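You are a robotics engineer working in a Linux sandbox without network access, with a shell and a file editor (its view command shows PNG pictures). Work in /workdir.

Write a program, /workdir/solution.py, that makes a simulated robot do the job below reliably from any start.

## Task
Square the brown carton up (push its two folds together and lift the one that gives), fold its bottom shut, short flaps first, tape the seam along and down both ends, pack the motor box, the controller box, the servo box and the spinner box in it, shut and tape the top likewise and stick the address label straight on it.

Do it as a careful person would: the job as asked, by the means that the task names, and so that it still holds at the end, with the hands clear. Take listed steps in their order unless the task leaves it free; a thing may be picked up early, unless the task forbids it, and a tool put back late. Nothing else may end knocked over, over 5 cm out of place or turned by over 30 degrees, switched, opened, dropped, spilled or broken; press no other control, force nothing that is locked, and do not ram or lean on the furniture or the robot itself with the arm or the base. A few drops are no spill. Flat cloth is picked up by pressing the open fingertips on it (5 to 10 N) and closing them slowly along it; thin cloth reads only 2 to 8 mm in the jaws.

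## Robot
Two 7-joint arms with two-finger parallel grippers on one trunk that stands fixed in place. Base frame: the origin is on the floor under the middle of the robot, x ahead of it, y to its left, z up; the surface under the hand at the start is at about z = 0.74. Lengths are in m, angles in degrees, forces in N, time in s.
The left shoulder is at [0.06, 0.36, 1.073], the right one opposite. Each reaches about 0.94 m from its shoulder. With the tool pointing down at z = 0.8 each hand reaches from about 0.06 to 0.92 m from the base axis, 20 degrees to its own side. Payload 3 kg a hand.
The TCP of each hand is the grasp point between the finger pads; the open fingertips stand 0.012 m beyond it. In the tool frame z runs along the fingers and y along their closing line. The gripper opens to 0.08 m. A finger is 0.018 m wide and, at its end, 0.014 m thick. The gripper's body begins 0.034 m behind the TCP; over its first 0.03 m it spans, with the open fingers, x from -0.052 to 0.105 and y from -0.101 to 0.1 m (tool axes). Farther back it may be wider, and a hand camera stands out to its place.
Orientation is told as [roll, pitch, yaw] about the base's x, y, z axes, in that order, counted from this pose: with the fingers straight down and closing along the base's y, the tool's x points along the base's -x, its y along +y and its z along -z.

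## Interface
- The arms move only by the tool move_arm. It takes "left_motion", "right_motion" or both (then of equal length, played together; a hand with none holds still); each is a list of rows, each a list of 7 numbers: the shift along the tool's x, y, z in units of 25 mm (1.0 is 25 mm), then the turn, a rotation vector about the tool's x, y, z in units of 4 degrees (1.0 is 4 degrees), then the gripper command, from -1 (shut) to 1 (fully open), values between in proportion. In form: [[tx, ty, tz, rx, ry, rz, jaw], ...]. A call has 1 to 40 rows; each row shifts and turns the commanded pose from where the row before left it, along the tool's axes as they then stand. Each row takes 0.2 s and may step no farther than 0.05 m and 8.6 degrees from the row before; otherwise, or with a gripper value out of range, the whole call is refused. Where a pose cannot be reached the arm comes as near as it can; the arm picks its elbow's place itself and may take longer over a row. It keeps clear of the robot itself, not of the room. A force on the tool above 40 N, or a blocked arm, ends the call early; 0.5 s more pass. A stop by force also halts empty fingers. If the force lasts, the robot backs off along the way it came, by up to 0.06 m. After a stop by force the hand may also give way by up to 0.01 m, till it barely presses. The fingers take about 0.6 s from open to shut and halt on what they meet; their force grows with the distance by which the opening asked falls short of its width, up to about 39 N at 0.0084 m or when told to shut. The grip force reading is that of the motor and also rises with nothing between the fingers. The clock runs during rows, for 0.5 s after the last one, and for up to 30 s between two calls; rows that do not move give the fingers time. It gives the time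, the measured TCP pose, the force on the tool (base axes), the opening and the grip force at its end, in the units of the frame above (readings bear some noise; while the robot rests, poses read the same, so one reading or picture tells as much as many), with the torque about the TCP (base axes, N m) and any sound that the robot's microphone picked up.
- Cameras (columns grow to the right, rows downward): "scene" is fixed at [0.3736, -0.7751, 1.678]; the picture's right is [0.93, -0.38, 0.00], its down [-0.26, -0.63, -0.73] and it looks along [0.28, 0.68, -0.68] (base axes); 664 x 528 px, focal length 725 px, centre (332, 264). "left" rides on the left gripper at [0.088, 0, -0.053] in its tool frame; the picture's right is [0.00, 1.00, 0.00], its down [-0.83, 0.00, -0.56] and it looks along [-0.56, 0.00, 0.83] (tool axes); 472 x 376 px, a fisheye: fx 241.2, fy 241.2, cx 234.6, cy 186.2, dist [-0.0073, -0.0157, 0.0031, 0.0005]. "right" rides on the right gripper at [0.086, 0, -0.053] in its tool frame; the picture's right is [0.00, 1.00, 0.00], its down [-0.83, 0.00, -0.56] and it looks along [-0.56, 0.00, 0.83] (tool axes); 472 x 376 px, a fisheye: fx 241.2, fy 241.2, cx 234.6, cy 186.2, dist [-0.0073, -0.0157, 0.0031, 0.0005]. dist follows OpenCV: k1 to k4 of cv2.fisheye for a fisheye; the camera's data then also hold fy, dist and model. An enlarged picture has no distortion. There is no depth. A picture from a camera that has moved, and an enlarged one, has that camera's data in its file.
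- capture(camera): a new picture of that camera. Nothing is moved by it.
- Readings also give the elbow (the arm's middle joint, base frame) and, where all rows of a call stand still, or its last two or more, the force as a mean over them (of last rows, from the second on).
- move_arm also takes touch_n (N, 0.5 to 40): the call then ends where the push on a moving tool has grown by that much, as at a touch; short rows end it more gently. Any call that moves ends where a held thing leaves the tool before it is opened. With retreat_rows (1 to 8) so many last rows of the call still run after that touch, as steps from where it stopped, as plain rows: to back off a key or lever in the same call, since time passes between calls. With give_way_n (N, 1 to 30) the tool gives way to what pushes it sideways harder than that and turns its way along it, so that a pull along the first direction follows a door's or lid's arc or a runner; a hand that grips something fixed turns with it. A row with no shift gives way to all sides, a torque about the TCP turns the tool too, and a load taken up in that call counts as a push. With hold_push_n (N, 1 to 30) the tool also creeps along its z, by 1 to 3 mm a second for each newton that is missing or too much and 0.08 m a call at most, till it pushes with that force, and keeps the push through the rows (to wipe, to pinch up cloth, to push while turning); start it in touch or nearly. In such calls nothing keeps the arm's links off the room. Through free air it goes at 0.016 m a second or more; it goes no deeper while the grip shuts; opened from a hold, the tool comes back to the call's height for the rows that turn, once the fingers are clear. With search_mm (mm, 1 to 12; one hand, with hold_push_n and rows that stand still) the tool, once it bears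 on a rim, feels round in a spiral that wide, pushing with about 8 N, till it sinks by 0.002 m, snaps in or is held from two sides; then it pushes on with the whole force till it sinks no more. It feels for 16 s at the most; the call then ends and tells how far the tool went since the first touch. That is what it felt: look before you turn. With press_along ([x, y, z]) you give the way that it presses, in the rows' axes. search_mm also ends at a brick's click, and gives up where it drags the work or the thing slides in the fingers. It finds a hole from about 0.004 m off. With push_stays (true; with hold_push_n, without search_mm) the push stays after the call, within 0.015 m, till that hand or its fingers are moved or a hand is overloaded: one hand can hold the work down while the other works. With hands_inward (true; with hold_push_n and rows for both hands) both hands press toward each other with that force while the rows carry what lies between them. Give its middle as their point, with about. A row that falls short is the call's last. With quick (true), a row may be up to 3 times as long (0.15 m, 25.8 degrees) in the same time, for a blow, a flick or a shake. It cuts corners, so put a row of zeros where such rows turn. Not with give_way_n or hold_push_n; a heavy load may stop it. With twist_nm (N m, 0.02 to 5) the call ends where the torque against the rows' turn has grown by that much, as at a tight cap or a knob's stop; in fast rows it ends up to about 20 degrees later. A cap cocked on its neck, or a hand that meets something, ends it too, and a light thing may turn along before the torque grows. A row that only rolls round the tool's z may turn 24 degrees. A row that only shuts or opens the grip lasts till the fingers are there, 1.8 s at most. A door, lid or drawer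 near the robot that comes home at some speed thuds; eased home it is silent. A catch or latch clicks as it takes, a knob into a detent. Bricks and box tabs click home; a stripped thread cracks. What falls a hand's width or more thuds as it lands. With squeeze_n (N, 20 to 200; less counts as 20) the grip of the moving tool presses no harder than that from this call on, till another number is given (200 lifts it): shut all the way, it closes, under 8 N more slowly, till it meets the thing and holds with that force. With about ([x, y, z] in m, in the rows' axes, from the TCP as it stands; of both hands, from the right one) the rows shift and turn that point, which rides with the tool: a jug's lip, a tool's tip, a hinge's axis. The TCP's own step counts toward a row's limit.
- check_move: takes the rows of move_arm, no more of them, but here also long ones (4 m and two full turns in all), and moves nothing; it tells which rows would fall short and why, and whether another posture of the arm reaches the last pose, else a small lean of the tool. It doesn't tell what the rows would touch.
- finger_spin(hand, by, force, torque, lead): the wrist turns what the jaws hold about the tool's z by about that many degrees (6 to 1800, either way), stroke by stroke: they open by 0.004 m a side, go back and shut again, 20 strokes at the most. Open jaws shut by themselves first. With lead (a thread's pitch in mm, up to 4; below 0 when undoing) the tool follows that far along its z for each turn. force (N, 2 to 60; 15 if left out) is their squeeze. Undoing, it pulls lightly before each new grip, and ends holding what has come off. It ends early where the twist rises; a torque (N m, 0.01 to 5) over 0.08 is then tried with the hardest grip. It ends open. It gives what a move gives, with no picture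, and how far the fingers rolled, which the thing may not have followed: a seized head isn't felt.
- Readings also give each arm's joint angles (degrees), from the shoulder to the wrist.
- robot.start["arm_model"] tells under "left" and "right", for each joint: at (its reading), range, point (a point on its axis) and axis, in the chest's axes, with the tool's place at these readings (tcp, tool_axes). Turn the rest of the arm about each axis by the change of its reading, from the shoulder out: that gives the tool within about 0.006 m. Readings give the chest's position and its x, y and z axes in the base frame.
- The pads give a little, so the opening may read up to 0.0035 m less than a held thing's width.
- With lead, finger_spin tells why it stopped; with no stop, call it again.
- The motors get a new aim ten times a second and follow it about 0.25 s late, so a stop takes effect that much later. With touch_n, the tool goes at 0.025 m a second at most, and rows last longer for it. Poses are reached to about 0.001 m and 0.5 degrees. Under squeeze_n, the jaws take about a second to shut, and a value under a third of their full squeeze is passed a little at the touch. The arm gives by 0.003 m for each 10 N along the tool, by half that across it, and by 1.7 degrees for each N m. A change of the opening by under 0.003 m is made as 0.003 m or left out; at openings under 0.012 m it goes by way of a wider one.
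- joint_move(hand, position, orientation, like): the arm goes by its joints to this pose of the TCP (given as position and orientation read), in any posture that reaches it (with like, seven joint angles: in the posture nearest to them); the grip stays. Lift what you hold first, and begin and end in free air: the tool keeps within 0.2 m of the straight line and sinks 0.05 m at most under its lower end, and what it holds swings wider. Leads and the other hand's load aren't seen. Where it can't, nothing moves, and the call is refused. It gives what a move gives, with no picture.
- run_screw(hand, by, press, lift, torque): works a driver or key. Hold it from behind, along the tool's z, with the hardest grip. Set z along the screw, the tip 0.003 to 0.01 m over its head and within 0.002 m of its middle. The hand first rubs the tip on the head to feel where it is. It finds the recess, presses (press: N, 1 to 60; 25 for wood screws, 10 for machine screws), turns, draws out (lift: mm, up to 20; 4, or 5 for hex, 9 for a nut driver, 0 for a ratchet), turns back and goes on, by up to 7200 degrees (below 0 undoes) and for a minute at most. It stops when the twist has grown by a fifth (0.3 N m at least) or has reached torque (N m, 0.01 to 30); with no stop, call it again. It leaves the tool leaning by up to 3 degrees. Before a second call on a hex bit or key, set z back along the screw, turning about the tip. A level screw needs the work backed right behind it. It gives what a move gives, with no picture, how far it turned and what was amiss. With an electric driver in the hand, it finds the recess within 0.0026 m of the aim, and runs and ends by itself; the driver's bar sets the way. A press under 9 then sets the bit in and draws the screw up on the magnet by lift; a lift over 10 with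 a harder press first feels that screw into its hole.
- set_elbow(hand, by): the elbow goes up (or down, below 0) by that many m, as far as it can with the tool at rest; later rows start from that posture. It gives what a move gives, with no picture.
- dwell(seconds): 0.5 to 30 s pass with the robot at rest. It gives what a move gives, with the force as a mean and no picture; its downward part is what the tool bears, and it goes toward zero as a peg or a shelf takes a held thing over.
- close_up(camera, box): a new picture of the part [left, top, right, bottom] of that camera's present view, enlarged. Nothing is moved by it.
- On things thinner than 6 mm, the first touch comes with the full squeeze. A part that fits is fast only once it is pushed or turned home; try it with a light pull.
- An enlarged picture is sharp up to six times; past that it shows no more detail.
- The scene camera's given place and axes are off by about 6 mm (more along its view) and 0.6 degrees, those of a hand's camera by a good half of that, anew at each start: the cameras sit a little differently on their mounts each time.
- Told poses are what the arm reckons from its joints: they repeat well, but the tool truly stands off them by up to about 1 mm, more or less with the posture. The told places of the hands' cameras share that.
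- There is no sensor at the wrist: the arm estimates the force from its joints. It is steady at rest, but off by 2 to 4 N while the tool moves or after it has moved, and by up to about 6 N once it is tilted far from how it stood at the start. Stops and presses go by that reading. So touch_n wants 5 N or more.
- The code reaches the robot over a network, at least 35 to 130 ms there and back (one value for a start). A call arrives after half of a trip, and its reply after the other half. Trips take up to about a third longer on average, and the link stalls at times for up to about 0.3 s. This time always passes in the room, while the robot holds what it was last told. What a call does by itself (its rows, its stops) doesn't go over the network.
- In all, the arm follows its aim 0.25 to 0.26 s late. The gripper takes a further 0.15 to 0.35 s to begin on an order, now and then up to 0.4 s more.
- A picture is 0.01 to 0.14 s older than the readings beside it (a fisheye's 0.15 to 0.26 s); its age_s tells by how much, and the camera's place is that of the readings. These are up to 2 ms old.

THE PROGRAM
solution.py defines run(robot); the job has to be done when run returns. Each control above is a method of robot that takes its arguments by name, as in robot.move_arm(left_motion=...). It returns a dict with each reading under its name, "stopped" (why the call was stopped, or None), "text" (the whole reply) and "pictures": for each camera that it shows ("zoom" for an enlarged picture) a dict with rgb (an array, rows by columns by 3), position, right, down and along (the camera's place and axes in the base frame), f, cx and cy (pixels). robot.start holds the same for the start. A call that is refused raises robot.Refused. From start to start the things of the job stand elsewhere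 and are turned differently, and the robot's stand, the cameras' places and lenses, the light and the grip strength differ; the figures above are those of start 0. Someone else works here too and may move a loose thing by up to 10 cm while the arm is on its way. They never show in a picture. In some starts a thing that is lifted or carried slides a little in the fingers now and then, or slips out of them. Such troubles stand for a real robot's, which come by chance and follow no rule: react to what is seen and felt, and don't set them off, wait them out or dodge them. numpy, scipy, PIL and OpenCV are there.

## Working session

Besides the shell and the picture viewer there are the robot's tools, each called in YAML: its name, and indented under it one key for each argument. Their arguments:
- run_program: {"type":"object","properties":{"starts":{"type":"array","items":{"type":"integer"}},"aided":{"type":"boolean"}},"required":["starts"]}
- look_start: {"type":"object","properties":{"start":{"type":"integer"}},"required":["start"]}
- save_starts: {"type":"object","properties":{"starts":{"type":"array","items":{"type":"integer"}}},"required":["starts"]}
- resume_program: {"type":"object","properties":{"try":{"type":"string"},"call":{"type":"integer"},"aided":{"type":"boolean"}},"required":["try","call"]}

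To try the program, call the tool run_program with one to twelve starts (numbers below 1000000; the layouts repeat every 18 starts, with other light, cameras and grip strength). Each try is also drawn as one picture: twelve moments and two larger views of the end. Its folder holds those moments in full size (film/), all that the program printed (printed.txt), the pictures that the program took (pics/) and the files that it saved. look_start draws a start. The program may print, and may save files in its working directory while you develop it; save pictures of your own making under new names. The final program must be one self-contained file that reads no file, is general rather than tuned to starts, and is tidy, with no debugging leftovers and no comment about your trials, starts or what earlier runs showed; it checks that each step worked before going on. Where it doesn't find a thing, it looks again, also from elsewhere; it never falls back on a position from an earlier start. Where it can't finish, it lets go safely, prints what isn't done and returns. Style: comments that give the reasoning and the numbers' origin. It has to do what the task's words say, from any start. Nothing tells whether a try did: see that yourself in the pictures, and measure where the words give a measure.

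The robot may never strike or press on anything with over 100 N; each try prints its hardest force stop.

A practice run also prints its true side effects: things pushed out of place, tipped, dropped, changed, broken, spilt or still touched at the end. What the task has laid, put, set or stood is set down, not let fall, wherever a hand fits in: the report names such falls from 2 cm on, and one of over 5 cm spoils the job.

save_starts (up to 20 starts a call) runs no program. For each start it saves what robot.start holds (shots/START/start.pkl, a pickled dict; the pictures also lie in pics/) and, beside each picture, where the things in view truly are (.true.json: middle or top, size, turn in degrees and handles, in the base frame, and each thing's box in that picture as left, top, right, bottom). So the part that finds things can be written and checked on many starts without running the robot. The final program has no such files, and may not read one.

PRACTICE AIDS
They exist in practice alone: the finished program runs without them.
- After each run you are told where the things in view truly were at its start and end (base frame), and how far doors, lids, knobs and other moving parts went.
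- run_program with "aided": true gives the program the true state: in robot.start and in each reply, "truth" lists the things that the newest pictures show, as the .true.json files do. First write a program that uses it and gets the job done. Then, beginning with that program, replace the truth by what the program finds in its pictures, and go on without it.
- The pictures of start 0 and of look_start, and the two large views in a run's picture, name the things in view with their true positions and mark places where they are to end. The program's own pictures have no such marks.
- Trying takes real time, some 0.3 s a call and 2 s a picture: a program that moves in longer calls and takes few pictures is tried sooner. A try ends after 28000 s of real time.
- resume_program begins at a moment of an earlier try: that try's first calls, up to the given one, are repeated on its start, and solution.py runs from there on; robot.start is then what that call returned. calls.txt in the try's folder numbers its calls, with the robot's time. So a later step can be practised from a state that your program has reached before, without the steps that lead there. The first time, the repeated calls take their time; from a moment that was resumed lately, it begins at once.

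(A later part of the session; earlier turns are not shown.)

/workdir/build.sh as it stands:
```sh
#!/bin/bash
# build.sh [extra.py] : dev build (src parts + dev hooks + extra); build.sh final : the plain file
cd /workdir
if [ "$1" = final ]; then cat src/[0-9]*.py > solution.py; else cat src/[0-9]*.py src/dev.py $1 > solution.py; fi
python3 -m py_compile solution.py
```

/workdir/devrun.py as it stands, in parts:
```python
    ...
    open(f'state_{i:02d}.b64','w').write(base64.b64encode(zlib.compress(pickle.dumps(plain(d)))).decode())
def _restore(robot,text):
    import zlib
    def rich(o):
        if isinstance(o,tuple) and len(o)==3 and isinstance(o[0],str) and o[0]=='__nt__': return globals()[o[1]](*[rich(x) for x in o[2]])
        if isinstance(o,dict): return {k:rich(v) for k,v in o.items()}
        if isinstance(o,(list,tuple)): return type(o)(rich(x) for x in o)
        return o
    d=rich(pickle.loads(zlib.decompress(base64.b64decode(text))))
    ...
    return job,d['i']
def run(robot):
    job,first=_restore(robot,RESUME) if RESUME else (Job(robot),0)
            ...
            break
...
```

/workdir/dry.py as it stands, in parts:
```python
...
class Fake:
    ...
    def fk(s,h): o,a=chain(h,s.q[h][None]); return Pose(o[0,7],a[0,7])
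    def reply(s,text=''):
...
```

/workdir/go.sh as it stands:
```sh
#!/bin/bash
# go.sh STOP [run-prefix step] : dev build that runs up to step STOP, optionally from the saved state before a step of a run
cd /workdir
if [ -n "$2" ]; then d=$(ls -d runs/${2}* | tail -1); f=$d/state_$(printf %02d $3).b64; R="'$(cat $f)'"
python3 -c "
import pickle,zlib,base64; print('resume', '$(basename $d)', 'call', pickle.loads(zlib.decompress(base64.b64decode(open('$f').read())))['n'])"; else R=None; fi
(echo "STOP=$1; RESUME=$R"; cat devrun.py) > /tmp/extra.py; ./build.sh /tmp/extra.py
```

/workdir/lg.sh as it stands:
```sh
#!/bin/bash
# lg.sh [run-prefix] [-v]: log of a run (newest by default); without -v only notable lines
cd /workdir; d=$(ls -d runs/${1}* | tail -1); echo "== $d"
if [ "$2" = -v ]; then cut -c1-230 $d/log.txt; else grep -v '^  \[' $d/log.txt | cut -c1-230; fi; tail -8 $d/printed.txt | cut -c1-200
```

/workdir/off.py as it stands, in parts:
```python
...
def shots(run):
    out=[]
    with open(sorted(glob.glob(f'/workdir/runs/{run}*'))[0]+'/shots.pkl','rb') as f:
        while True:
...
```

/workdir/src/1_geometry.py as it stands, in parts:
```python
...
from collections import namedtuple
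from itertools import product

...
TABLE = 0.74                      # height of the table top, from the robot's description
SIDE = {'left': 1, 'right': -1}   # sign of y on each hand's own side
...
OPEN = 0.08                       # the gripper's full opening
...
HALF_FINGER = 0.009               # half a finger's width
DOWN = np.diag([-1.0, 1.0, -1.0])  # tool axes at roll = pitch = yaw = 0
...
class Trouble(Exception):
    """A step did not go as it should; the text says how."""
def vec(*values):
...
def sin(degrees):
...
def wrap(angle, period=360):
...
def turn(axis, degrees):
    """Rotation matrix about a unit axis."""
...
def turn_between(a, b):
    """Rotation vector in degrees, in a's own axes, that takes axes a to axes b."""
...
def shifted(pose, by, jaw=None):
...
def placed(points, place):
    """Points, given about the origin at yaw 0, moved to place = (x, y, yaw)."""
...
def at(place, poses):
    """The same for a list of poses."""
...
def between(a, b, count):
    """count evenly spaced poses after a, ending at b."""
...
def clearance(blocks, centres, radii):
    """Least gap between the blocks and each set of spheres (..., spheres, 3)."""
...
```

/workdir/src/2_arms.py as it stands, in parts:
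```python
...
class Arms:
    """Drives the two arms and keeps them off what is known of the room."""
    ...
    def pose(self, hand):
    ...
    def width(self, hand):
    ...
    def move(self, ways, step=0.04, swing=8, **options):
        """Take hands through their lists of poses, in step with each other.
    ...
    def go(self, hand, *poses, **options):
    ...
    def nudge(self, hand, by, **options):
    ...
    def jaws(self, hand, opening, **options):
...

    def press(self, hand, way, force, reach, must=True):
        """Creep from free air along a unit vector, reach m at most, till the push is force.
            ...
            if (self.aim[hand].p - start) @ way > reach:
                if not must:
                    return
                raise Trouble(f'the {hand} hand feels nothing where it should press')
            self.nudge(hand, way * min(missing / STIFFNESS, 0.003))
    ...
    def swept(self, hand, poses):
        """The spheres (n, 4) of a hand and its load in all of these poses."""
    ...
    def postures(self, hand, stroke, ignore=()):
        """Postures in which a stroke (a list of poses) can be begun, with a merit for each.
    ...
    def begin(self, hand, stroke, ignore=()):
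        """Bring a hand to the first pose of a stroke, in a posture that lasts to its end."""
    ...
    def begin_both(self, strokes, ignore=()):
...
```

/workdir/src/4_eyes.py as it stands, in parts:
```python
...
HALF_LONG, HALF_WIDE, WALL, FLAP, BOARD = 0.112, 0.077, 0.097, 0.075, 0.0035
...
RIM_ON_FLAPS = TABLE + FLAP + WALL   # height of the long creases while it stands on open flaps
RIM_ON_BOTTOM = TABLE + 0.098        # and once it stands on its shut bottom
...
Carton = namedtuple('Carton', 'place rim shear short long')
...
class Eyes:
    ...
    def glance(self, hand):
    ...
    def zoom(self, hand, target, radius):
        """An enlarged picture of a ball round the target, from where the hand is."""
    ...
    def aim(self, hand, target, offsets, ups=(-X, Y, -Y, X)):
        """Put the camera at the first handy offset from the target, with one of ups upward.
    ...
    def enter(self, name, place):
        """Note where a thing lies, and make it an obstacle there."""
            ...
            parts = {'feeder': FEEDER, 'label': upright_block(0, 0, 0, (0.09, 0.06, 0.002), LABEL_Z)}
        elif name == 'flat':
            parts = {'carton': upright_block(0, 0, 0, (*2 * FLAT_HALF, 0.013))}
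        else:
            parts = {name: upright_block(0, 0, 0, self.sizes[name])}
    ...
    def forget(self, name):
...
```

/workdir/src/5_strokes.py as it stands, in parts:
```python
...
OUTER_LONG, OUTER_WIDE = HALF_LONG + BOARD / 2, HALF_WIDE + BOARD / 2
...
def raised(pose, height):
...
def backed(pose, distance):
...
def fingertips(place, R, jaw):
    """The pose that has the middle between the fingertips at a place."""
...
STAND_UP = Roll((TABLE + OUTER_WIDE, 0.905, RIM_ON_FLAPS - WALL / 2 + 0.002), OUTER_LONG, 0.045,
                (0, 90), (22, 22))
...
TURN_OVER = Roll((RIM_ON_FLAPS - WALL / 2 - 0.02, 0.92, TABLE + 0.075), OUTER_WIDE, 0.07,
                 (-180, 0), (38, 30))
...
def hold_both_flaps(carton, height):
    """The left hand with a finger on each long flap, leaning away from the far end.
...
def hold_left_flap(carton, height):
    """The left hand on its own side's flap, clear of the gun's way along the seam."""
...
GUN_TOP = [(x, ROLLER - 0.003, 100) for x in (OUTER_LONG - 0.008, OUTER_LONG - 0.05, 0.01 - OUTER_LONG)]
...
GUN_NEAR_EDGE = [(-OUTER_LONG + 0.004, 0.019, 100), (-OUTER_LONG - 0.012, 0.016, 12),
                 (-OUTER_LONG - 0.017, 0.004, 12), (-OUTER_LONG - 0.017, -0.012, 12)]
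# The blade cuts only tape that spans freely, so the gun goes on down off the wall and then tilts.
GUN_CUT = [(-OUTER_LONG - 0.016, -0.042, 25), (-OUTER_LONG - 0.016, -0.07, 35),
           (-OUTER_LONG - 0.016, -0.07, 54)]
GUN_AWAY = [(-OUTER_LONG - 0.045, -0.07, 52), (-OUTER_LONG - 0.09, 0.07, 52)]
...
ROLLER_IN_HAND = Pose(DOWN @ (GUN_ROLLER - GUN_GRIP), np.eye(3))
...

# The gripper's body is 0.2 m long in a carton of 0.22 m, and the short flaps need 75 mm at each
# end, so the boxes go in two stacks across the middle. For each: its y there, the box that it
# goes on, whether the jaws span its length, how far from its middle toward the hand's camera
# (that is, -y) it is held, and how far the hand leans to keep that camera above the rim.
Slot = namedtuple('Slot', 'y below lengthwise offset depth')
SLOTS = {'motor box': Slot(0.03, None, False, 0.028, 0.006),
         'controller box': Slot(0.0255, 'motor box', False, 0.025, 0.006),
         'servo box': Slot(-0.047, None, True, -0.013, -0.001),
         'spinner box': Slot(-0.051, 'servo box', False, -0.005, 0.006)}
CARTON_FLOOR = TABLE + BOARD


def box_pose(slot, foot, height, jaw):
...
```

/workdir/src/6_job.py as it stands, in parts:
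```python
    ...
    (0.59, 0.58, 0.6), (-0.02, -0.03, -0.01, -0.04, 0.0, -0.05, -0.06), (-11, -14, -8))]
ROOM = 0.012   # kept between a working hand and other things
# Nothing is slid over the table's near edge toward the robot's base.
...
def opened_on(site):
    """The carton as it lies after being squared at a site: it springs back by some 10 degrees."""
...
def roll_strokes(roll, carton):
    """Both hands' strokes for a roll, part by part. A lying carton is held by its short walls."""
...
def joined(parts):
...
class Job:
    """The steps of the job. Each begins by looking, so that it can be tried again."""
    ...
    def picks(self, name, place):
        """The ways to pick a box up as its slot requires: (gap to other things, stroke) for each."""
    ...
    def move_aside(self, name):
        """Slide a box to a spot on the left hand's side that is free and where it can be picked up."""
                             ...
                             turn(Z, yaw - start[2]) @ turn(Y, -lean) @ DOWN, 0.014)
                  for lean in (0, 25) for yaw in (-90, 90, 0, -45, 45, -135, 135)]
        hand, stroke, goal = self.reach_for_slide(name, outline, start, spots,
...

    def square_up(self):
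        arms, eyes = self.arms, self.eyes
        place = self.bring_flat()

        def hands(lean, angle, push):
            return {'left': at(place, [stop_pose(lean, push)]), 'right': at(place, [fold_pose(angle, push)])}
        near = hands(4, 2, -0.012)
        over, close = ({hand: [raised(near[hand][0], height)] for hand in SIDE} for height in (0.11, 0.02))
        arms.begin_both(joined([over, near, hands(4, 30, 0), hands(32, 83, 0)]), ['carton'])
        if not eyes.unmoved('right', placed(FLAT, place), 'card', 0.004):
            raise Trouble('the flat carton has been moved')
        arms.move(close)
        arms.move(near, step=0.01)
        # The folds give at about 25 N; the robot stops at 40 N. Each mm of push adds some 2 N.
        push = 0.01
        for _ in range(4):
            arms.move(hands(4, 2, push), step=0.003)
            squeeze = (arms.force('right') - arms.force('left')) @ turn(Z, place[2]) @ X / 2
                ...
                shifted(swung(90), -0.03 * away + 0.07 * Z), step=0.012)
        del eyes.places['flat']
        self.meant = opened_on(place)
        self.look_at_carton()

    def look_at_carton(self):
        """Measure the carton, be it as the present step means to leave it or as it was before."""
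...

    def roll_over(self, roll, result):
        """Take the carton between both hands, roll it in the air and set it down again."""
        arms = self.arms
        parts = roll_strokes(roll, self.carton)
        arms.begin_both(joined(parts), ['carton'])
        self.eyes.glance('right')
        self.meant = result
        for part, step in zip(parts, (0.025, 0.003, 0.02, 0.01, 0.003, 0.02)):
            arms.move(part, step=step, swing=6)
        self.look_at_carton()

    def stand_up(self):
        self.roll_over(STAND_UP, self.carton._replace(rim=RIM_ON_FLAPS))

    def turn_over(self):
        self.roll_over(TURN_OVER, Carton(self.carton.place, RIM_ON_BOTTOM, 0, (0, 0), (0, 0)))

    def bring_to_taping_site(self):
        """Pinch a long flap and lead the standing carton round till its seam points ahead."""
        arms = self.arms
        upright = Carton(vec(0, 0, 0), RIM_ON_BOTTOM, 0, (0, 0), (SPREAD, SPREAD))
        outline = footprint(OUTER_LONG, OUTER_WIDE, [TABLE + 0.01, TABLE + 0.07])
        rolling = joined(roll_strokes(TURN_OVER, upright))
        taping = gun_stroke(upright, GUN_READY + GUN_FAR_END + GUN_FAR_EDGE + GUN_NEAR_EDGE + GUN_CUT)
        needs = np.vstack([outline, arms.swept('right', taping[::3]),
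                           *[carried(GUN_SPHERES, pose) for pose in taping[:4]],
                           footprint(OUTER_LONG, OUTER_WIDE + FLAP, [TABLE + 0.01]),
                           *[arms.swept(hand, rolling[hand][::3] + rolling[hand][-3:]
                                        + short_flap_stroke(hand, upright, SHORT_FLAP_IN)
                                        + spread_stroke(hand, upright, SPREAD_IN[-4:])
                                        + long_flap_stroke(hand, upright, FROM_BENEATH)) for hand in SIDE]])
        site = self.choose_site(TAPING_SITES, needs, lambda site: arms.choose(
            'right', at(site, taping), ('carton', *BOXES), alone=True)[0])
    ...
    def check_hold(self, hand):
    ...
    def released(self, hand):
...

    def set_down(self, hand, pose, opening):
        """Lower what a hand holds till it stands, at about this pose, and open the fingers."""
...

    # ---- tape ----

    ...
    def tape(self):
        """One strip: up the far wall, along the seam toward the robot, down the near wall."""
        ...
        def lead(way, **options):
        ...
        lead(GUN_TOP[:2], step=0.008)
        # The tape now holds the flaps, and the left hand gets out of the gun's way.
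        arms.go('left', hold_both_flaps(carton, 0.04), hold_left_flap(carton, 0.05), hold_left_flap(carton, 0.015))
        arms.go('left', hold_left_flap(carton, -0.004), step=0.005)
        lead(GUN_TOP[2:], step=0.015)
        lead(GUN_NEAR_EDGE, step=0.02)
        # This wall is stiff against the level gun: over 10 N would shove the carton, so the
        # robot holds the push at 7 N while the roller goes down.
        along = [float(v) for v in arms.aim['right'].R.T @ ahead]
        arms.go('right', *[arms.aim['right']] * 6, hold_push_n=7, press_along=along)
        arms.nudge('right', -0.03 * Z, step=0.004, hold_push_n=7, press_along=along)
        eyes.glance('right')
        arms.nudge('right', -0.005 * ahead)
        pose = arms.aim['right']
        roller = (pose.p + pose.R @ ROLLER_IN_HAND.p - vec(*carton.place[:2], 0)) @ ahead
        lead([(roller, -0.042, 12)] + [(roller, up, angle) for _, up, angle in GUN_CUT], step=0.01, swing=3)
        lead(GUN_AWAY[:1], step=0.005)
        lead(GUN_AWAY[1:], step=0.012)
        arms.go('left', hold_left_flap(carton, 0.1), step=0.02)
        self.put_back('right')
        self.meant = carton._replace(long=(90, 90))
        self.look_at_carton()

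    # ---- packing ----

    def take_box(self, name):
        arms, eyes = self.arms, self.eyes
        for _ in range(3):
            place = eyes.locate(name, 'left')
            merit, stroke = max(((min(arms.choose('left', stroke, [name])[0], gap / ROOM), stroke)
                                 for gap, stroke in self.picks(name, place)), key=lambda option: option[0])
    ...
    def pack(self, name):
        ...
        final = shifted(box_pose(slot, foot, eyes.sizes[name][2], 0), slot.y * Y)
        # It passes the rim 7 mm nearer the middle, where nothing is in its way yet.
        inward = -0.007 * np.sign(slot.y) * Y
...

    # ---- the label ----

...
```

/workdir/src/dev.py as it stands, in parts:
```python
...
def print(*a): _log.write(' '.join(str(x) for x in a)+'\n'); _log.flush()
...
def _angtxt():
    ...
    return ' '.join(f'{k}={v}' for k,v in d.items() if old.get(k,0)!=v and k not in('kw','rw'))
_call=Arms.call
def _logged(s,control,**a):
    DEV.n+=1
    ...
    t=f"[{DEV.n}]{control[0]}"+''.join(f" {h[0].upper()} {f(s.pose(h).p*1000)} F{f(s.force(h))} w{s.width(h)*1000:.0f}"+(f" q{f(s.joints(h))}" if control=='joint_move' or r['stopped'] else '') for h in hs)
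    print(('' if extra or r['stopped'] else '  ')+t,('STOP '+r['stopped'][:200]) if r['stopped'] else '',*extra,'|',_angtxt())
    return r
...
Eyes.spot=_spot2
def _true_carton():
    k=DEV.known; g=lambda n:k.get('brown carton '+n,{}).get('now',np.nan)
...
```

```bash
cd /workdir; cat dry.py; ls runs/053_start15 | head -30
```

```text
# kinematic dry run: fake robot + eyes that are told the truth
from off import *
import off,zlib,base64,sys,traceback
class Fake:
    class Refused(Exception): pass
    def __init__(s):
        s.start=pickle.load(open('shots/15/start.pkl','rb')); s.q={h:vec(*s.start[h+'_joint angles']) for h in SIDE}; s.w={h:0.08 for h in SIDE}; s.n=0; s.held=0.022; s.worst=(1,''); s.tag=''
        s.cmd={h:s.fk(h) for h in SIDE}
    def fk(s,h): o,a=chain(h,s.q[h][None]); return Pose(o[0,7],a[0,7])
    def reply(s,text=''):
        s.n+=1; r=dict(stopped=None,text=text,time_s=0)
        for h in SIDE:
            p=s.fk(h); r.update({h+'_position':p.p,h+'_orientation':Rotation.from_matrix(p.R@DOWN).as_euler('xyz',degrees=True),h+'_gripper_width':s.w[h] or s.held,h+'_wrist_force':[0,0,0],h+'_joint angles':s.q[h]})
        return r
    def dwell(s,seconds): return s.reply()
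    def joint_move(s,hand,position,orientation,like): s.q[hand]=vec(*like); s.cmd[hand]=s.fk(hand); return s.reply()
    def move_arm(s,**a):
        text=''; hs=[h for h in SIDE if h+'_motion' in a]
        for k in range(len(a[hs[0]+'_motion'])):
            for h in hs:
                row=vec(*a[h+'_motion'][k]); c=s.cmd[h]
                assert np.linalg.norm(row[:3])<=2 and np.linalg.norm(row[3:6])<=2.15
                s.cmd[h]=Pose(c.p+c.R@row[:3]*0.025,c.R@Rotation.from_rotvec(row[3:6]*4,degrees=True).as_matrix()); s.w[h]=(row[6]+1)*0.04
                q,m=pursue(h,s.q[h][None],s.cmd[h],4); s.q[h]=q[0]
                if m[0]>0.003: text='out of reach'
            A=s.arms; A.reading=s.reply(); s.n-=1
            b={h:A.body(h,s.q[h][None]) for h in SIDE}; g=sphere_gap(*b['left'],*b['right'])[0]
            if g<s.worst[0]: s.worst=(round(g,3),'arms '+s.tag)
            for h in hs:
                for n,blk in A.room.items():
                    if n not in('table','mast') and not n.startswith(('carton','unseen')) and 'column' not in n and not any(w in s.tag for w in n.split()[:1]) and not(n.startswith('gun') and 'tape' in s.tag) and not (n=='feeder' and 'label' in s.tag) and n!=s.skip:
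                        g=clearance([blk],b[h][0][:,2:],b[h][1][2:])[0]
                        if g<s.worst[0]: s.worst=(round(g,3),f'{h}-{n} in {s.tag}')
        return s.reply(text)
def dry(L,first=0,verbose=True):
    r=Fake(); job=Job(r); a,e=job.arms,job.eyes; r.arms=a; r.skip=None; notes=[]
    for n,x in L['places'].items(): e.enter(n,x)
    e.forget('unseen'); a.room['left wall']=upright_block(0.65,L['wall']+0.1,0,(2,0.2,1.5))
    R=frame(LEAFLET_UP,X); foot=vec(L['leaf'][0]-0.0965-0.008,L['leaf'][1],TABLE)
    a.room['leaflet']=Block(foot+R@vec(0.095,0,LEAFLET_HEIGHT/2-0.05),R,vec(0.1,0.215,LEAFLET_HEIGHT/2+0.06)); a.room['far wall']=upright_block(foot[0]+0.293,0,0,(0.2,2,1.5))
    e.glance=e.zoom=lambda *k:None; e.unmoved=lambda *k:True
    e.spot=lambda n,*k:(1.0,e.places[n])
    off.fit_carton=lambda c,p:(1.0,c)
    def press(h,way,f,reach):
        a.nudge(h,way*0.005)
        if 'pack' in r.tag: pass
    a.press=press
    _ma=job.move_aside
    def ma(n): notes.append('aside '+n); r.skip=n; _ma(n); r.skip=None
    job.move_aside=ma
    _cs=job.choose_site
    def cs(*k): x=_cs(*k); notes.append(str(x.round(2))); return x
    job.choose_site=cs
    if hasattr(off,'dry_patch'): off.dry_patch(job,r)
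    for i,(what,step) in enumerate(job.steps()):
        if i==0: continue
        r.tag=what; t=time.time()
        if what.startswith('pack'):
            n=what[9:]; r.held=BOXES[n].size[int(SLOTS[n].lengthwise)]
        else: r.held=0.022 if 'tape' in what else 0.002
        for k in range(3):
            try: step(); break
            except Trouble as tr: notes.append(f'[{i}] {tr}')
        else: return False,notes,r.worst
        if verbose: print(i,what,r.n,f'{time.time()-t:.1f}s',r.worst)
    return True,notes,r.worst
def known_layout(i):
    T=layout(i)
    for f in glob.glob('runs/*/known0.pkl'):
        if int(f.split('start')[1].split('/')[0])%18==i: T.update(pickle.load(open(f,'rb')))
    P={n:true_place(T,n) for n in('flat','gun','label',*BOXES)}
    if any(v is None for v in P.values()): return None
    wall=0.55
    for f in glob.glob('runs/*/log.txt'):
        if int(f.split('start')[1].split('/')[0])%18==i:
            for l in open(f):
                if l.startswith('wall'): wall=float(l.split()[1])
    return dict(places=P,wall=wall,leaf=T['leaflet']['centre'] if 'leaflet' in T else (0.93,-0.03))
if __name__=='__main__':
    for i in map(int,sys.argv[1:]):
        L=known_layout(i); print(i,L and dry(L,verbose=len(sys.argv)==2))
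calls.txt
film
film.png
known.pkl
log.txt
pics
printed.txt
shots.pkl
solution.py
state_00.b64
state_01.b64
state_02.b64
state_03.b64
state_04.b64
```

```bash
cd /workdir; cat > st.py <<'E'
# offline: a Job restored from a run's saved state, on the fake robot (joints from the log's last line if given)
from dry import *
import off
def restore(run,step):
    src=open('devrun.py').read(); ns=vars(off)
    class DEV: pass
    ns['DEV']=DEV; exec(src[:src.index('def run(robot)')],ns)
    r=Fake(); d=sorted(glob.glob(f'runs/{run}*'))[0]
    job,_=ns['_restore'](r,open(f'{d}/state_{step:02d}.b64').read()); r.arms=job.arms; r.skip=None
    a,e=job.arms,job.eyes
    for h in SIDE:
        r.q[h]=a.postures(h,[a.aim[h]])[1][0,0]; r.cmd[h]=r.fk(h)
    a.reading=r.reply()
    e.glance=e.zoom=lambda *k:None; e.unmoved=lambda *k:True; e.spot=lambda n,*k:(1.0,e.places[n]); off.fit_carton=lambda c,p:(1.0,c)
    a.press=lambda h,way,f,reach,must=True:a.nudge(h,way*0.005)
    return job,r
E
cat > t13.py <<'E'
from st import *
job,r=restore('057',9); a,e=job.arms,job.eyes
name='motor box'; start=e.places[name]; print(start,[round(g,3) for g,_ in job.picks(name,start)])
ps=job.plan_slide
def p2(sph,st,goals,n):
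    w=ps(sph,st,goals,n); print('plan',None if w is None else w[-1],np.round(goals,3).tolist()); return w
job.plan_slide=p2
g=a.gap
try: job.move_aside(name)
except Trouble as t: print(t)
w,l,h=e.sizes[name]
for lean in (0,25):
  for yaw in (-90,90,0,-45,45,-135,135):
    grip=fingertips((TABLE + h + HALF_FINGER * sin(lean)) * Z,turn(Z, yaw - start[2]) @ turn(Y, -lean) @ DOWN, 0.014)
    st=at(start,[backed(grip,0.09),grip]); sp=a.swept('left',between(*st,4))
    print(lean,yaw,min((round(float(clearance([b],sp[:,:3],sp[:,3])),3),n) for n,b in a.room.items() if n not in('table',name)))
for n,b in a.room.items():
    if n.startswith('carton'): print(n,b.centre,b.half)
E
python3 t13.py
```

```text
Traceback (most recent call last):
  File "/workdir/t13.py", line 2, in <module>
    job,r=restore('057',9); a,e=job.arms,job.eyes
          ~~~~~~~^^^^^^^^^
  File "/workdir/st.py", line 9, in restore
    job,_=ns['_restore'](r,open(f'{d}/state_{step:02d}.b64').read()); r.arms=job.arms; r.skip=None
          ~~~~~~~~~~~~~~^^^^^^^^^^^^^^^^^^^^^^^^^^^^^^^^^^^^^^^^^^^^
  File "<string>", line 23, in _restore
NameError: name 'base64' is not defined. Did you forget to import 'base64'?
```

```bash
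cd /workdir; sed -i "s/ns\['DEV'\]=DEV;/ns['DEV']=DEV; ns['base64']=base64;/" st.py; python3 t13.py
```

```text
[  0.5533   0.175  312.7274] [-0.024, -0.024]
there is no free way to slide the motor box
0 -90 (-0.021, 'carton 0 3')
0 90 (-0.006, 'carton 0 3')
0 0 (-0.024, 'carton 0 3')
0 -45 (-0.022, 'carton 0 3')
0 45 (-0.016, 'carton 0 3')
0 -135 (-0.02, 'carton 0 3')
0 135 (-0.022, 'carton 0 3')
25 -90 (0.002, 'carton 0 3')
25 90 (-0.037, 'carton 0 0')
25 0 (-0.024, 'carton 0 3')
25 -45 (-0.007, 'carton 0 3')
25 45 (-0.021, 'carton 0 3')
25 -135 (-0.013, 'carton 0 3')
25 135 (-0.024, 'carton 0 3')
carton 0 0 [ 0.5893 -0.0108  0.789 ] [0.1194 0.0804 0.0508]
carton 0 1 [ 0.7013 -0.031   0.8715] [0.0393 0.0018 0.074 ]
carton 0 2 [0.4774 0.0094 0.8715] [0.0393 0.0018 0.074 ]
carton 0 3 [0.6056 0.1026 0.8488] [0.0393 0.0018 0.109 ]
carton 0 4 [ 0.5731 -0.1241  0.8495] [0.0393 0.0018 0.109 ]
```

```bash
cd /workdir; sed -i 's/for lean in (0, 25) for yaw in (-90, 90, 0, -45, 45, -135, 135)\]/for lean in (0, 20, 35) for yaw in (-90, 90, 0, -45, 45, -135, 135)]/' src/6_job.py; python3 t13.py | head -6 | cut -c1-250; ./go.sh 13 057 9
```

```text
[  0.5533   0.175  312.7274] [-0.024, -0.024]
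plan [  0.52     0.245  312.7274] [[0.52, 0.245, 312.727], [0.495, 0.245, 312.727], [0.495, 0.27, 312.727], [0.47, 0.27, 312.727], [0.445, 0.27, 312.727], [0.47, 0.295, 312.727]]
0 -90 (-0.021, 'carton 0 3')
0 90 (-0.006, 'carton 0 3')
0 0 (-0.024, 'carton 0 3')
0 -45 (-0.022, 'carton 0 3')
resume 057_start15 call 299
```

```bash
cd /workdir; python3 - <<'E'
p='src/dev.py'; s=open(p).read()
s=s.replace("_call=Arms.call\n",'''DEV.was={}; DEV.inhand={}
def _moves(s):
    out=''
    for n,t in DEV.truth.items():
        if not('box' in n or n in('red tape gun','address label','label feeder','leaflet')) or 'centre' not in t: continue
        c=vec(*t['centre']); k=n.split()[-1 if 'box' not in n else 0]
        h=next((h for h in SIDE if s.aim[h].jaw==0 and s.width(h)>0.01 and np.linalg.norm(s.pose(h).p-c)<(0.09 if k=='gun' else 0.05)),None)
        if h:
            P=s.pose(h); r=(c-P.p)@P.R*1000
            if k not in DEV.inhand or np.linalg.norm(r-DEV.inhand[k])>1.8: out+=f" {k}@{h[0]}({r[0]:.0f},{r[1]:.0f},{r[2]:.0f})"; DEV.inhand[k]=r
            DEV.was[k]=None; continue
        DEV.inhand.pop(k,None); w=DEV.was.get(k,(c,t.get('yaw',0)))
        if w is None or np.linalg.norm(w[0]-c)>0.0025 or abs(wrap(w[1]-t.get('yaw',0)))>3:
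            near=min(np.linalg.norm(s.pose(h).p-c) for h in SIDE)
            out+=f" {'JUMP ' if w is not None and near>0.09 else ''}{k}({c[0]*1000:.0f},{c[1]*1000:.0f},{c[2]*1000:.0f},y{t.get('yaw',0):.0f},t{t.get('tilt')})"; DEV.was[k]=(c,t.get('yaw',0))
        else: DEV.was[k]=w
    return out
_call=Arms.call
''')
s=s.replace('''    print(('' if extra or r['stopped'] else '  ')+t,('STOP '+r['stopped'][:200]) if r['stopped'] else '',*extra,'|',_angtxt())''','''    mv=_moves(s)
    print(('' if extra or r['stopped'] or 'JUMP' in mv else '  ')+t,('STOP '+r['stopped'][:200]) if r['stopped'] else '',*extra,'|',_angtxt()+mv)''')
open(p,'w').write(s)
E
./go.sh 13 057 9
```

```text
resume 057_start15 call 299
```

resume_program:
  try: "057_start15"
  call: 299
  aided: true

```text
start 15: the program ran to its end; ended at 661 s after 155 calls; force stops 1, the hardest at 40 N; side effects: parcel servo is still touched; picture: runs/059_start15/film.png
truly, at the start (base frame, m): brown carton middle [0.557, -0.014, 0.742], turned -97.0 degrees; motor box middle [0.553, 0.176, 0.759], turned 133.0 degrees; brown carton inside top [0.515, -0.009, 0.818], turned -97.0 degrees; controller box middle [0.615, 0.366, 0.752], turned 172.0 degrees; servo box middle [0.74, 0.17, 0.755], turned 126.0 degrees; spinner box middle [0.753, 0.278, 0.76], turned 90.0 degrees; address label middle [0.868, 0.314, 0.815], turned -92.0 degrees; brown carton back wall middle [0.538, -0.163, 0.751], turned to 178.0 degrees (shut 90.0, open 0.0); brown carton back top flap middle [0.624, -0.174, 0.751], turned to 0.0 degrees (shut 90.0, open 0.0); brown carton back bottom flap middle [0.452, -0.152, 0.751], turned to 0.0 degrees (shut 90.0, open 0.0); brown carton front top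 flap middle [0.643, -0.025, 0.742], turned to 0.0 degrees (shut 90.0, open 0.0); brown carton left wall middle [0.561, 0.021, 0.748], turned to 2.0 degrees (shut 90.0, open 0.0); brown carton front bottom flap middle [0.471, -0.003, 0.742], turned to 0.0 degrees (shut 90.0, open 0.0); brown carton left top flap middle [0.643, 0.01, 0.748], turned to 0.0 degrees (shut 90.0, open 0.0); brown carton left bottom flap middle [0.48, 0.031, 0.748], turned to 0.0 degrees (shut 90.0, open 0.0); red tape gun middle [0.641, -0.413, 0.769], turned 35.0 degrees
truly, at the end (base frame, m): brown carton middle [0.583, -0.084, 0.79], turned 170.0 degrees; motor box middle [0.599, 0.024, 0.763], turned -10.0 degrees; controller box middle [0.597, 0.008, 0.815], turned 170.0 degrees; servo box middle [0.586, -0.059, 0.813], turned 80.0 degrees; spinner box middle [0.753, 0.278, 0.76], turned 90.0 degrees; address label middle [0.868, 0.314, 0.815], turned -92.0 degrees; brown carton front bottom flap middle [0.59, -0.047, 0.742], turned to 90.3 degrees (shut 90.0, open 0.0); brown carton front top flap middle [0.576, -0.12, 0.848], turned to -74.9 degrees (shut 90.0, open 0.0); brown carton left bottom flap middle [0.666, -0.023, 0.75], turned to 97.1 degrees (shut 90.0, open 0.0); brown carton back bottom flap middle [0.597, 0.031, 0.742], turned to 90.2 degrees (shut 90.0, open 0.0); brown carton right bottom flap middle [0.521, 0.007, 0.749], turned to 95.8 degrees (shut 90.0, open 0.0); brown carton back wall middle [0.604, 0.068, 0.79], turned to 92.6 degrees (shut 90.0, open 0.0); brown carton left wall middle [0.703, -0.028, 0.79], turned to 87.4 degrees (shut 90.0, open 0.0); brown carton right wall middle [0.483, 0.012, 0.79], turned to 87.4 degrees (shut 90.0, open 0.0);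 brown carton left top flap middle [0.703, -0.028, 0.872], turned to 0.0 degrees (shut 90.0, open 0.0); brown carton right top flap middle [0.483, 0.012, 0.872], turned to -0.0 degrees (shut 90.0, open 0.0)
truly, parts that move: brown carton back wall turns from 90 (shut) to 0 (open) degrees: 178 at the start, 92.6 to 178 on the way, 92.6 at the end; brown carton back top flap turns from 90 (shut) to 0 (open) degrees: 0 at the start, -75.4 to 0 on the way, -75.4 at the end; brown carton back bottom flap turns from 90 (shut) to 0 (open) degrees: 0 at the start, 0 to 90.3 on the way, 90.2 at the end; brown carton front top flap turns from 90 (shut) to 0 (open) degrees: 0 at the start, -75.3 to 0 on the way, -74.9 at the end; brown carton left wall turns from 90 (shut) to 0 (open) degrees: 2 at the start, 2 to 87.4 on the way, 87.4 at the end; brown carton front bottom flap turns from 90 (shut) to 0 (open) degrees: 0 at the start, 0 to 90.4 on the way, 90.3 at the end; brown carton left top flap turns from 90 (shut) to 0 (open) degrees: 0 at the start, 0 to 0 on the way, 0 at the end; brown carton left bottom flap turns from 90 (shut) to 0 (open) degrees: 0 at the start, 0 to 97.3 on the way, 97.1 at the end
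```

```bash
cd /workdir; ./lg.sh 059 -v | grep -v '^  \[[0-9]*\][jd].*| $' | cut -c1-150
```

```text
== runs/059_start15
== 9 pack the motor box (after call 299, t=476.6, real 0)
  [300]j R 477,-236,1091 F2,-0,-1 w80 q14,-26,0,146,12,50,-22  | kb=90 kt=-75 ft=-75 lw=87 rb=98 C=579,-86,790,y170,t90
  [302]m R 450,-330,1100 F1,-0,-0 w80  | 
  [304]j L 598,183,908 F-1,-0,1 w80 q17,21,-1,114,8,57,11  | lb=97
spot motor box 0.98 [  0.553   0.175 312.61 ] err -0.1,-0.8,-0.4
spot motor box 0.97 [  0.553   0.175 312.654] err -0.0,-0.8,-0.3
  [313]m L 553,233,867 F1,-2,1 w13  | fb=90
  [316]m L 553,193,809 F-0,-1,1 w13  | 
  [317]m L 553,182,797 F1,-1,2 w13  | 
  [318]m L 552,182,794 F0,-2,3 w13  | 
  [319]m L 553,182,793 F-1,-2,6 w13  | 
  [320]m L 553,182,793 F-1,-2,5 w13  | 
  [321]m L 553,182,793 F-1,-2,7 w13  | 
  [322]m L 520,251,793 F1,-5,5 w13  |  motor(521,245,759,y133,t0)
  [323]m L 519,303,867 F0,-1,1 w13  | 
spot motor box 0.99 [  0.521   0.244 312.748] err -0.2,-0.5,-0.3
spot motor box 0.99 [  0.521   0.245 312.759] err -0.5,-0.5,-0.2
  [334]m L 541,264,852 F-0,0,0 w72  | 
  [337]m L 541,263,807 F-1,-0,-0 w72  | 
  [338]m L 541,263,771 F0,-1,3 w72  | 
  [339]m L 541,263,772 F0,-3,1 w51  | 
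  [340]d  |  motor@l(-30,-0,5)
  [342]m L 541,264,921 F1,-1,-2 w51  | 
  [348]m L 588,-16,975 F1,-1,-1 w51  | 
  [351]m L 588,-16,858 F0,0,2 w51  | 
  [352]m L 589,-9,854 F-1,-3,3 w51  | 
  [353]m L 589,-9,787 F-1,-1,2 w51  | 
  [354]m L 589,-9,786 F1,-1,2 w51  | 
  [355]m L 589,-9,784 F0,-2,2 w51  | 
  [356]m L 589,-9,782 F0,-2,2 w51  | 
  [357]m L 589,-9,780 F-0,-0,2 w51  | 
  [358]m L 589,-9,778 F0,-0,1 w51  | 
  [359]m L 589,-9,776 F1,-2,1 w51  | 
  [360]m L 589,-9,776 F1,-2,3 w51  | 
  [361]m L 589,-9,776 F-0,-2,8 w51  | 
  [362]m L 589,-9,776 F1,-3,1 w68  | 
  [363]m L 588,-16,974 F-1,-3,0 w68  |  motor(594,19,763,y-10,t0)
== 10 pack the controller box (after call 365, t=557.0, real 50)
  [367]m R 451,-330,1100 F0,-0,-0 w80  | 
spot controller box 0.98 [  0.615   0.365 352.223] err 0.5,-1.3,0.2
  [375]m L 612,340,838 F1,-2,1 w65  | 
  [378]m L 612,340,794 F-1,-3,1 w65  | 
  [379]m L 612,339,758 F-2,-1,2 w65  | 
  [380]m L 612,339,757 F-0,-1,2 w44  | 
  [381]d  |  controller@l(-27,1,-2)
  [383]m L 611,339,907 F0,-1,1 w44  | 
  [385]m L 588,-18,961 F-0,-1,0 w44  | 
  [388]m L 588,-19,844 F1,-0,2 w44  | 
  [389]m L 588,-12,840 F0,-2,0 w44  | 
  [390]m L 588,-12,812 F0,-1,1 w44  | 
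  [391]m L 588,-12,810 F1,-1,0 w44  | 
  [392]m L 588,-12,809 F2,-3,1 w44  | 
  [393]m L 589,-12,807 F2,-1,2 w44  | 
  [394]m L 589,-12,806 F0,-3,2 w44  | 
  [395]m L 589,-12,804 F0,-1,3 w44  | 
  [396]m L 589,-12,803 F-0,-2,3 w44  | 
  [397]m L 589,-12,802 F-1,-1,3 w44  |  motor@l(-41,0,29)
  [398]m L 589,-12,801 F2,-2,2 w44  | 
  [399]m L 589,-12,799 F1,-3,1 w44  |  motor@l(-40,0,27)
  [400]m L 589,-12,799 F0,-3,4 w44  | 
  [401]m L 589,-12,799 F0,-3,6 w44  | 
  [402]m L 589,-12,799 F1,-3,2 w61  | 
  [403]m L 587,-18,962 F0,-0,0 w61  |  motor(594,19,763,y-10,t0) controller(593,14,794,y171,t0)
== 11 pack the servo box (after call 405, t=602.3, real 76)
  [407]m R 451,-330,1100 F1,-1,-0 w80  | 
spot servo box 0.98 [  0.74    0.169 305.959] err 0.3,-0.6,-0.0
spot servo box 0.98 [  0.74    0.169 305.868] err 0.2,-0.6,-0.1
  [418]m L 741,204,869 F-1,-2,1 w33  | 
  [421]m L 741,181,804 F-0,-1,1 w15  | 
  [422]m L 740,174,787 F0,-1,2 w15  | 
  [423]m L 740,174,785 F0,-2,1 w15  | 
  [424]m L 740,174,785 F-1,-3,5 w15  | 
  [425]m L 740,174,785 F-2,-3,8 w15  | 
  [426]m L 645,225,785 F1,-4,4 w15  |  servo(653,219,755,y127,t0)
  [427]m L 645,256,870 F0,-2,1 w15  | 
spot servo box 0.99 [  0.653   0.218 127.018] err 0.6,-1.7,0.0
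spot servo box 0.99 [  0.652   0.218 127.14 ] err 0.4,-1.5,0.1
  [438]m L 645,229,851 F-0,-2,0 w80  | 
  [441]m L 645,229,806 F-1,-2,2 w80  | 
  [442]m L 645,229,770 F-1,-2,2 w80  | 
  [443]m L 645,229,771 F-2,-2,2 w61  | 
  [444]d  |  servo@l(7,0,18)
  [446]m L 645,228,921 F0,-0,-1 w61  | 
  [449]m L 584,-37,974 F-1,-1,-0 w61  | 
  [452]m L 585,-37,856 F1,-1,1 w61  | 
  [453]m L 583,-44,853 F-0,1,-0 w61  | 
[454]m L 588,-46,815 F-1,1,7 w61 q35,39,1,105,25,32,95 STOP stopped in row 6 (left hand): the force on the tool passed its limit at 40 N (the readings
FAILED Trouble('stopped in row 6 (left hand): the force on the tool passed its limit at 40 N (the readings are from after the stop); the commanded pos
END 454 661.0 real 110
```

```bash
cd /workdir; python3 - <<'E'
p='src/5_strokes.py'; s=open(p).read()
a=s.index("# The gripper's body is 0.2 m long"); b=s.index("CARTON_FLOOR =")
s=s[:a]+'''# The gripper's body is 0.2 m long in a carton of 0.22 m, and the short flaps need 75 mm at each
# end, so the boxes go in two stacks across the middle. For each: its y there, the box that it
# goes on, whether the jaws span its length, how far from its middle toward the hand's camera
# (that is, -y) it is held, and how far below its top.
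# The servo box passes the controller box with 7 mm to spare if both touch their walls, so they
# are aimed 1 mm into them. It is held high, since the hand's back comes down on that stack.
Slot = namedtuple('Slot', 'y below lengthwise offset depth')
SLOTS = {'motor box': Slot(0.031, None, False, 0.029, 0.006),
         'controller box': Slot(0.029, 'motor box', False, 0.028, 0.006),
         'servo box': Slot(-0.0525, None, True, -0.014, 0.0),
         'spinner box': Slot(-0.051, 'servo box', False, -0.005, 0.006)}
'''+s[b:]
open(p,'w').write(s)

p='src/2_arms.py'; s=open(p).read()
s=s.replace("def press(self, hand, way, force, reach, must=True):","def press(self, hand, way, force, reach):")
s=s.replace('''                if not must:
                    return
''','')
open(p,'w').write(s)

p='src/4_eyes.py'; s=open(p).read()
s=s.replace('''        elif name == 'flat':
            parts =''','''        elif name == 'flat':
            self.forget('carton')
            parts =''')
s+='''
    def untaped(self, carton):
        """The parts of the shut carton's seam and ends that show no tape."""
        top = carton.rim + 0.003
        for hand, end in (('right', 1), ('left', -1)):
            edge = placed(vec(end * (HALF_LONG - 0.03), 0, top), carton.place)
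            out = end * turn(Z, carton.place[2]) @ X
            self.aim(hand, edge, [0.16 * out + 0.2 * Z, 0.12 * out + 0.22 * Z])
            self.zoom(hand, edge, 0.12)
        return []
'''
open(p,'w').write(s)

p='src/6_job.py'; s=open(p).read()
a=s.index("    def set_down(self"); b=s.index("    # ---- tape ----")
s=s[:a]+'''    def lower(self, hand, pose):
        """Lower what a hand holds to a pose or till it bears on something. Returns the height left."""
        # At 10 mm a second, the 0.25 s that a stop takes add no more than about 10 N.
        self.arms.go(hand, raised(pose, -0.002)._replace(jaw=0), step=0.002, touch_n=6)
        self.check_hold(hand)
        return self.arms.aim[hand].p[2] - pose.p[2]

    def put_back(self, hand):
        arms, held = self.arms, self.held[hand]
        over, near = (raised(held.grip, height)._replace(jaw=0) for height in (0.15, 0.025))
        arms.begin(hand, [over, near, held.grip])
        self.eyes.glance(hand)
        arms.go(hand, near, step=0.025)
        self.lower(hand, held.grip)
        arms.jaws(hand, held.grip.jaw)
        self.released(hand)
        self.eyes.enter(held.name, self.eyes.places[held.name])
        arms.nudge(hand, 0.12 * Z)

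'''+s[b:]
a=s.index("        # It passes the rim 7 mm"); b=s.index("    # ---- the label ----")
s=s[:a]+'''        # It passes the rim 15 mm nearer the middle, where nothing is in its way yet.
        outward = np.sign(slot.y) * Y
        stroke = at(carton.place, [shifted(final, (carton.rim + FLAP + 0.03 - foot) * Z - 0.015 * outward),
                                   shifted(final, (carton.rim - 0.01 - foot) * Z - 0.015 * outward),
                                   raised(final, carton.rim - 0.013 - foot), final])
        arms.begin('left', stroke, ['carton'])
        self.check_hold('left')
        eyes.glance('left')
        arms.go('left', stroke[1], step=0.015)
        arms.go('left', stroke[2], step=0.005)
        # If it catches on the other stack, it has to keep closer to its wall.
        for closer in (0.003, 0.006, 0.009, None):
            if self.lower('left', final := arms.aim['left']._replace(
                    p=vec(*arms.aim['left'].p[:2], stroke[3].p[2]))) < 0.012:
                break
            if closer is None:
                raise Trouble(f'the {name} does not go down to its place')
            arms.nudge('left', 0.004 * Z)
            arms.nudge('left', 0.003 * turn(Z, carton.place[2]) @ outward)
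        arms.jaws('left', min(self.held['left'].width + 0.016, OPEN))
        self.released('left')
        arms.go('left', stroke[0]._replace(jaw=None), step=0.02)
        eyes.glance('left')
        self.packed.append(name)

'''+s[b:]

# squaring
s=s.replace('''    def square_up(self):
        arms, eyes = self.arms, self.eyes
''','''    def square_up(self):
        # An attempt that was cut short may have opened it after all.
        if not (self.meant and self.lies_open()):
            self.open_flat()
            if not self.lies_open():
                raise Trouble('the carton has not stayed open')

    def lies_open(self):
        try:
            return self.look_at_carton()
        except Trouble:
            self.meant = None
            return False

    def open_flat(self):
        arms, eyes = self.arms, self.eyes
''')
s=s.replace("        arms.move(close)\n","        self.meant = opened_on(place)\n        arms.move(close)\n")
s=s.replace('''        del eyes.places['flat']
        self.meant = opened_on(place)
        self.look_at_carton()
''','')
a=s.index("    def roll_over(self"); b=s.index("    def bring_to_taping_site")
s=s[:a]+'''    def roll_over(self, roll, result):
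        """Take the carton between both hands, roll it in the air and set it down again."""
        arms = self.arms
        parts = come, grip, swing, *rest = roll_strokes(roll, self.carton)
        arms.begin_both(joined(parts), ['carton'])
        self.eyes.glance('right')
        self.meant = result
        arms.move(come, step=0.025)
        try:
            arms.move(grip, step=0.003)
            arms.move(swing, step=0.02, swing=6)
        except Trouble:
            # Stopped halfway, the carton is taken back the way it came rather than let fall.
            done = np.argmin([np.linalg.norm(turn_between(arms.aim['left'].R, pose.R))
                              for pose in swing['left']])
            arms.move({hand: swing[hand][:done][::-1] + grip[hand] + come[hand][::-1] for hand in SIDE},
                      step=0.01, swing=6)
            raise
        for part, step in zip(rest, (0.01, 0.003, 0.02)):
            arms.move(part, step=step)
        self.look_at_carton()

    def stand_up(self):
        if self.carton.rim is None:
            self.roll_over(STAND_UP, self.carton._replace(rim=RIM_ON_FLAPS))
        if self.carton.rim is None:
            raise Trouble('the carton still lies on its side')

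    def turn_over(self):
        self.roll_over(TURN_OVER, Carton(self.carton.place, RIM_ON_BOTTOM, 0, (0, 0), (0, 0)))

'''+s[b:]

# tape
a=s.index("        # The tape now holds the flaps"); b=s.index("    # ---- packing ----")
s=s[:a]+'''        # The tape now holds the flaps, and the left hand gets out of the gun's way.
        arms.go('left', hold_both_flaps(carton, 0.04), hold_left_flap(carton, 0.05), hold_left_flap(carton, 0.015))
        arms.go('left', hold_left_flap(carton, 0), step=0.005)
        arms.press('left', -Z, 20, 0.02)
        lead(GUN_TOP[2:], step=0.015)
        lead(GUN_NEAR_EDGE, step=0.02)
        # This wall is stiff against the level gun: over 10 N would shove the carton, so the
        # robot holds the push at 7 N while the roller goes down.
        along = [float(v) for v in arms.aim['right'].R.T @ ahead]
        arms.go('right', *[arms.aim['right']] * 6, hold_push_n=7, press_along=along)
        arms.nudge('right', -0.03 * Z, step=0.004, hold_push_n=7, press_along=along)
        eyes.glance('right')
        arms.nudge('right', -0.005 * ahead)
        pose = arms.aim['right']
        roller = (pose.p + pose.R @ ROLLER_IN_HAND.p - vec(*carton.place[:2], 0)) @ ahead
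        lead([(roller, -0.042, 12)] + [(roller, up, angle) for _, up, angle in GUN_CUT], step=0.01, swing=3)
        for angle in (48, 51, 54, 57):
            lead([(roller, GUN_CUT[-1][1], angle)])
            if 'snap' in arms.reading['text']:
                break
        lead(GUN_AWAY[:1], step=0.005)
        lead(GUN_AWAY[1:], step=0.012)
        arms.go('left', hold_left_flap(carton, 0.1), step=0.02)
        self.put_back('right')
        self.meant = carton._replace(long=(90, 90))
        self.look_at_carton()
        eyes.untaped(self.carton)

'''+s[b:]

s+='''
    # ---- when a step goes wrong ----

    def back_off(self):
        """Lift both hands out of whatever they were at, and put back a box or the gun."""
        arms = self.arms
        for hand in SIDE:
            with suppress(Trouble):
                if hand in self.held:
                    self.check_hold(hand)
            # 0.98 m is a hand's length above the carton's open flaps.
            if (rise := 0.98 - arms.aim[hand].p[2]) > 0:
                with suppress(Trouble):
                    arms.nudge(hand, rise * Z, step=0.012)
        for hand in list(self.held):
            self.put_back(hand)

    def attempt(self, step):
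        """Do a step. After any trouble, back off, see how the carton stands and begin it anew."""
        for tried in range(ATTEMPTS):
            try:
                if tried:
                    self.back_off()
                    if self.carton:
                        self.look_at_carton()
                return step()
            except Trouble as trouble:
                print(f'Trouble: {trouble}.')
        raise Trouble(f'{ATTEMPTS} attempts have failed')

    def let_go(self):
        for action in (self.back_off, self.hands_clear):
            with suppress(Trouble):
                action()


def run(robot):
    job = Job(robot)
    steps = job.steps()
    for index, (what, step) in enumerate(steps):
        try:
            job.attempt(step)
        except Trouble as trouble:
            print(f'Cannot {what}: {trouble}. Not done:', '; '.join(name for name, _ in steps[index:]))
            job.let_go()
            return
    print('The carton is packed, taped and labelled.')
'''
s=s.replace("ROOM = 0.012 ","ATTEMPTS = 4\nROOM = 0.012 ")
open(p,'w').write(s)
p='src/1_geometry.py'; s=open(p).read()
s=s.replace("from itertools","from contextlib import suppress\nfrom itertools")
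open(p,'w').write(s)
p='src/5_strokes.py'; s=open(p).read()
s=s.replace('''GUN_CUT = [(-OUTER_LONG - 0.016, -0.042, 25), (-OUTER_LONG - 0.016, -0.07, 35),
           (-OUTER_LONG - 0.016, -0.07, 54)]''','''GUN_CUT = [(-OUTER_LONG - 0.016, -0.042, 25), (-OUTER_LONG - 0.016, -0.073, 35),
           (-OUTER_LONG - 0.016, -0.073, 45)]''')
open(p,'w').write(s)
p='src/dev.py'; s=open(p).read()
s=s.replace("def _true_carton():","ATTEMPTS=globals().get('DEV_ATTEMPTS',ATTEMPTS)\ndef _true_carton():")
open(p,'w').write(s)
E
sed -i 's/^def run(robot):/def run(robot):\n    global ATTEMPTS; ATTEMPTS=TRIES/' devrun.py; sed -i 's/echo "STOP=$1; RESUME=$R"/echo "STOP=$1; RESUME=$R; TRIES=${TRIES:-4}"/' go.sh; sed -i "s/^ATTEMPTS=globals.*$//" src/dev.py; TRIES=1 ./go.sh 19 057 9
```

```text
resume 057_start15 call 299
```

resume_program:
  try: "057_start15"
  call: 299
  aided: true

```text
start 15: the program ran to its end; ended at 823 s after 235 calls; force stops 0; side effects: none; picture: runs/060_start15/film.png
truly, at the start (base frame, m): brown carton middle [0.557, -0.014, 0.742], turned -97.0 degrees; motor box middle [0.553, 0.176, 0.759], turned 133.0 degrees; brown carton inside top [0.515, -0.009, 0.818], turned -97.0 degrees; controller box middle [0.615, 0.366, 0.752], turned 172.0 degrees; servo box middle [0.74, 0.17, 0.755], turned 126.0 degrees; spinner box middle [0.753, 0.278, 0.76], turned 90.0 degrees; address label middle [0.868, 0.314, 0.815], turned -92.0 degrees; brown carton back wall middle [0.538, -0.163, 0.751], turned to 178.0 degrees (shut 90.0, open 0.0); brown carton back top flap middle [0.624, -0.174, 0.751], turned to 0.0 degrees (shut 90.0, open 0.0); brown carton back bottom flap middle [0.452, -0.152, 0.751], turned to 0.0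 degrees (shut 90.0, open 0.0); brown carton front top flap middle [0.643, -0.025, 0.742], turned to 0.0 degrees (shut 90.0, open 0.0); brown carton left wall middle [0.561, 0.021, 0.748], turned to 2.0 degrees (shut 90.0, open 0.0); brown carton front bottom flap middle [0.471, -0.003, 0.742], turned to 0.0 degrees (shut 90.0, open 0.0); brown carton left top flap middle [0.643, 0.01, 0.748], turned to 0.0 degrees (shut 90.0, open 0.0); brown carton left bottom flap middle [0.48, 0.031, 0.748], turned to 0.0 degrees (shut 90.0, open 0.0); red tape gun middle [0.641, -0.413, 0.769], turned 35.0 degrees
truly, at the end (base frame, m): brown carton middle [0.577, -0.09, 0.79], turned 171.0 degrees; motor box middle [0.592, 0.016, 0.763], turned -9.0 degrees; controller box middle [0.59, 0.013, 0.794], turned 171.0 degrees; servo box middle [0.578, -0.064, 0.759], turned 80.0 degrees; spinner box middle [0.579, -0.061, 0.794], turned -10.0 degrees; address label middle [0.868, 0.314, 0.815], turned -92.0 degrees; brown carton front top flap middle [0.58, -0.076, 0.873], turned to 22.0 degrees (shut 90.0, open 0.0); brown carton back top flap middle [0.594, 0.048, 0.873], turned to 23.3 degrees (shut 90.0, open 0.0); red tape gun middle [0.642, -0.412, 0.769], turned 35.0 degrees; brown carton right top flap middle [0.514, 0.0, 0.829], turned to 98.1 degrees (shut 90.0, open 0.0); brown carton back wall middle [0.596, 0.062, 0.79], turned to 92.6 degrees (shut 90.0, open 0.0)
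truly, parts that move: brown carton back wall turns from 90 (shut) to 0 (open) degrees: 178 at the start, 92.6 to 178 on the way, 92.6 at the end; brown carton back top flap turns from 90 (shut) to 0 (open) degrees: 0 at the start, -75.4 to 87.1 on the way, 23.3 at the end; brown carton back bottom flap turns from 90 (shut) to 0 (open) degrees: 0 at the start, 0 to 90.3 on the way, 90.1 at the end; brown carton front top flap turns from 90 (shut) to 0 (open) degrees: 0 at the start, -77.2 to 85.9 on the way, 22 at the end; brown carton left wall turns from 90 (shut) to 0 (open) degrees: 2 at the start, 2 to 87.4 on the way, 87.4 at the end; brown carton front bottom flap turns from 90 (shut) to 0 (open) degrees: 0 at the start, 0 to 90.4 on the way, 90.3 at the end; brown carton left top flap turns from 90 (shut) to 0 (open) degrees: 0 at the start, 0 to 172 on the way, 100.1 at the end; brown carton left bottom flap turns from 90 (shut) to 0 (open) degrees: 0 at the start, 0 to 97.3 on the way, 97.1 at the end
```

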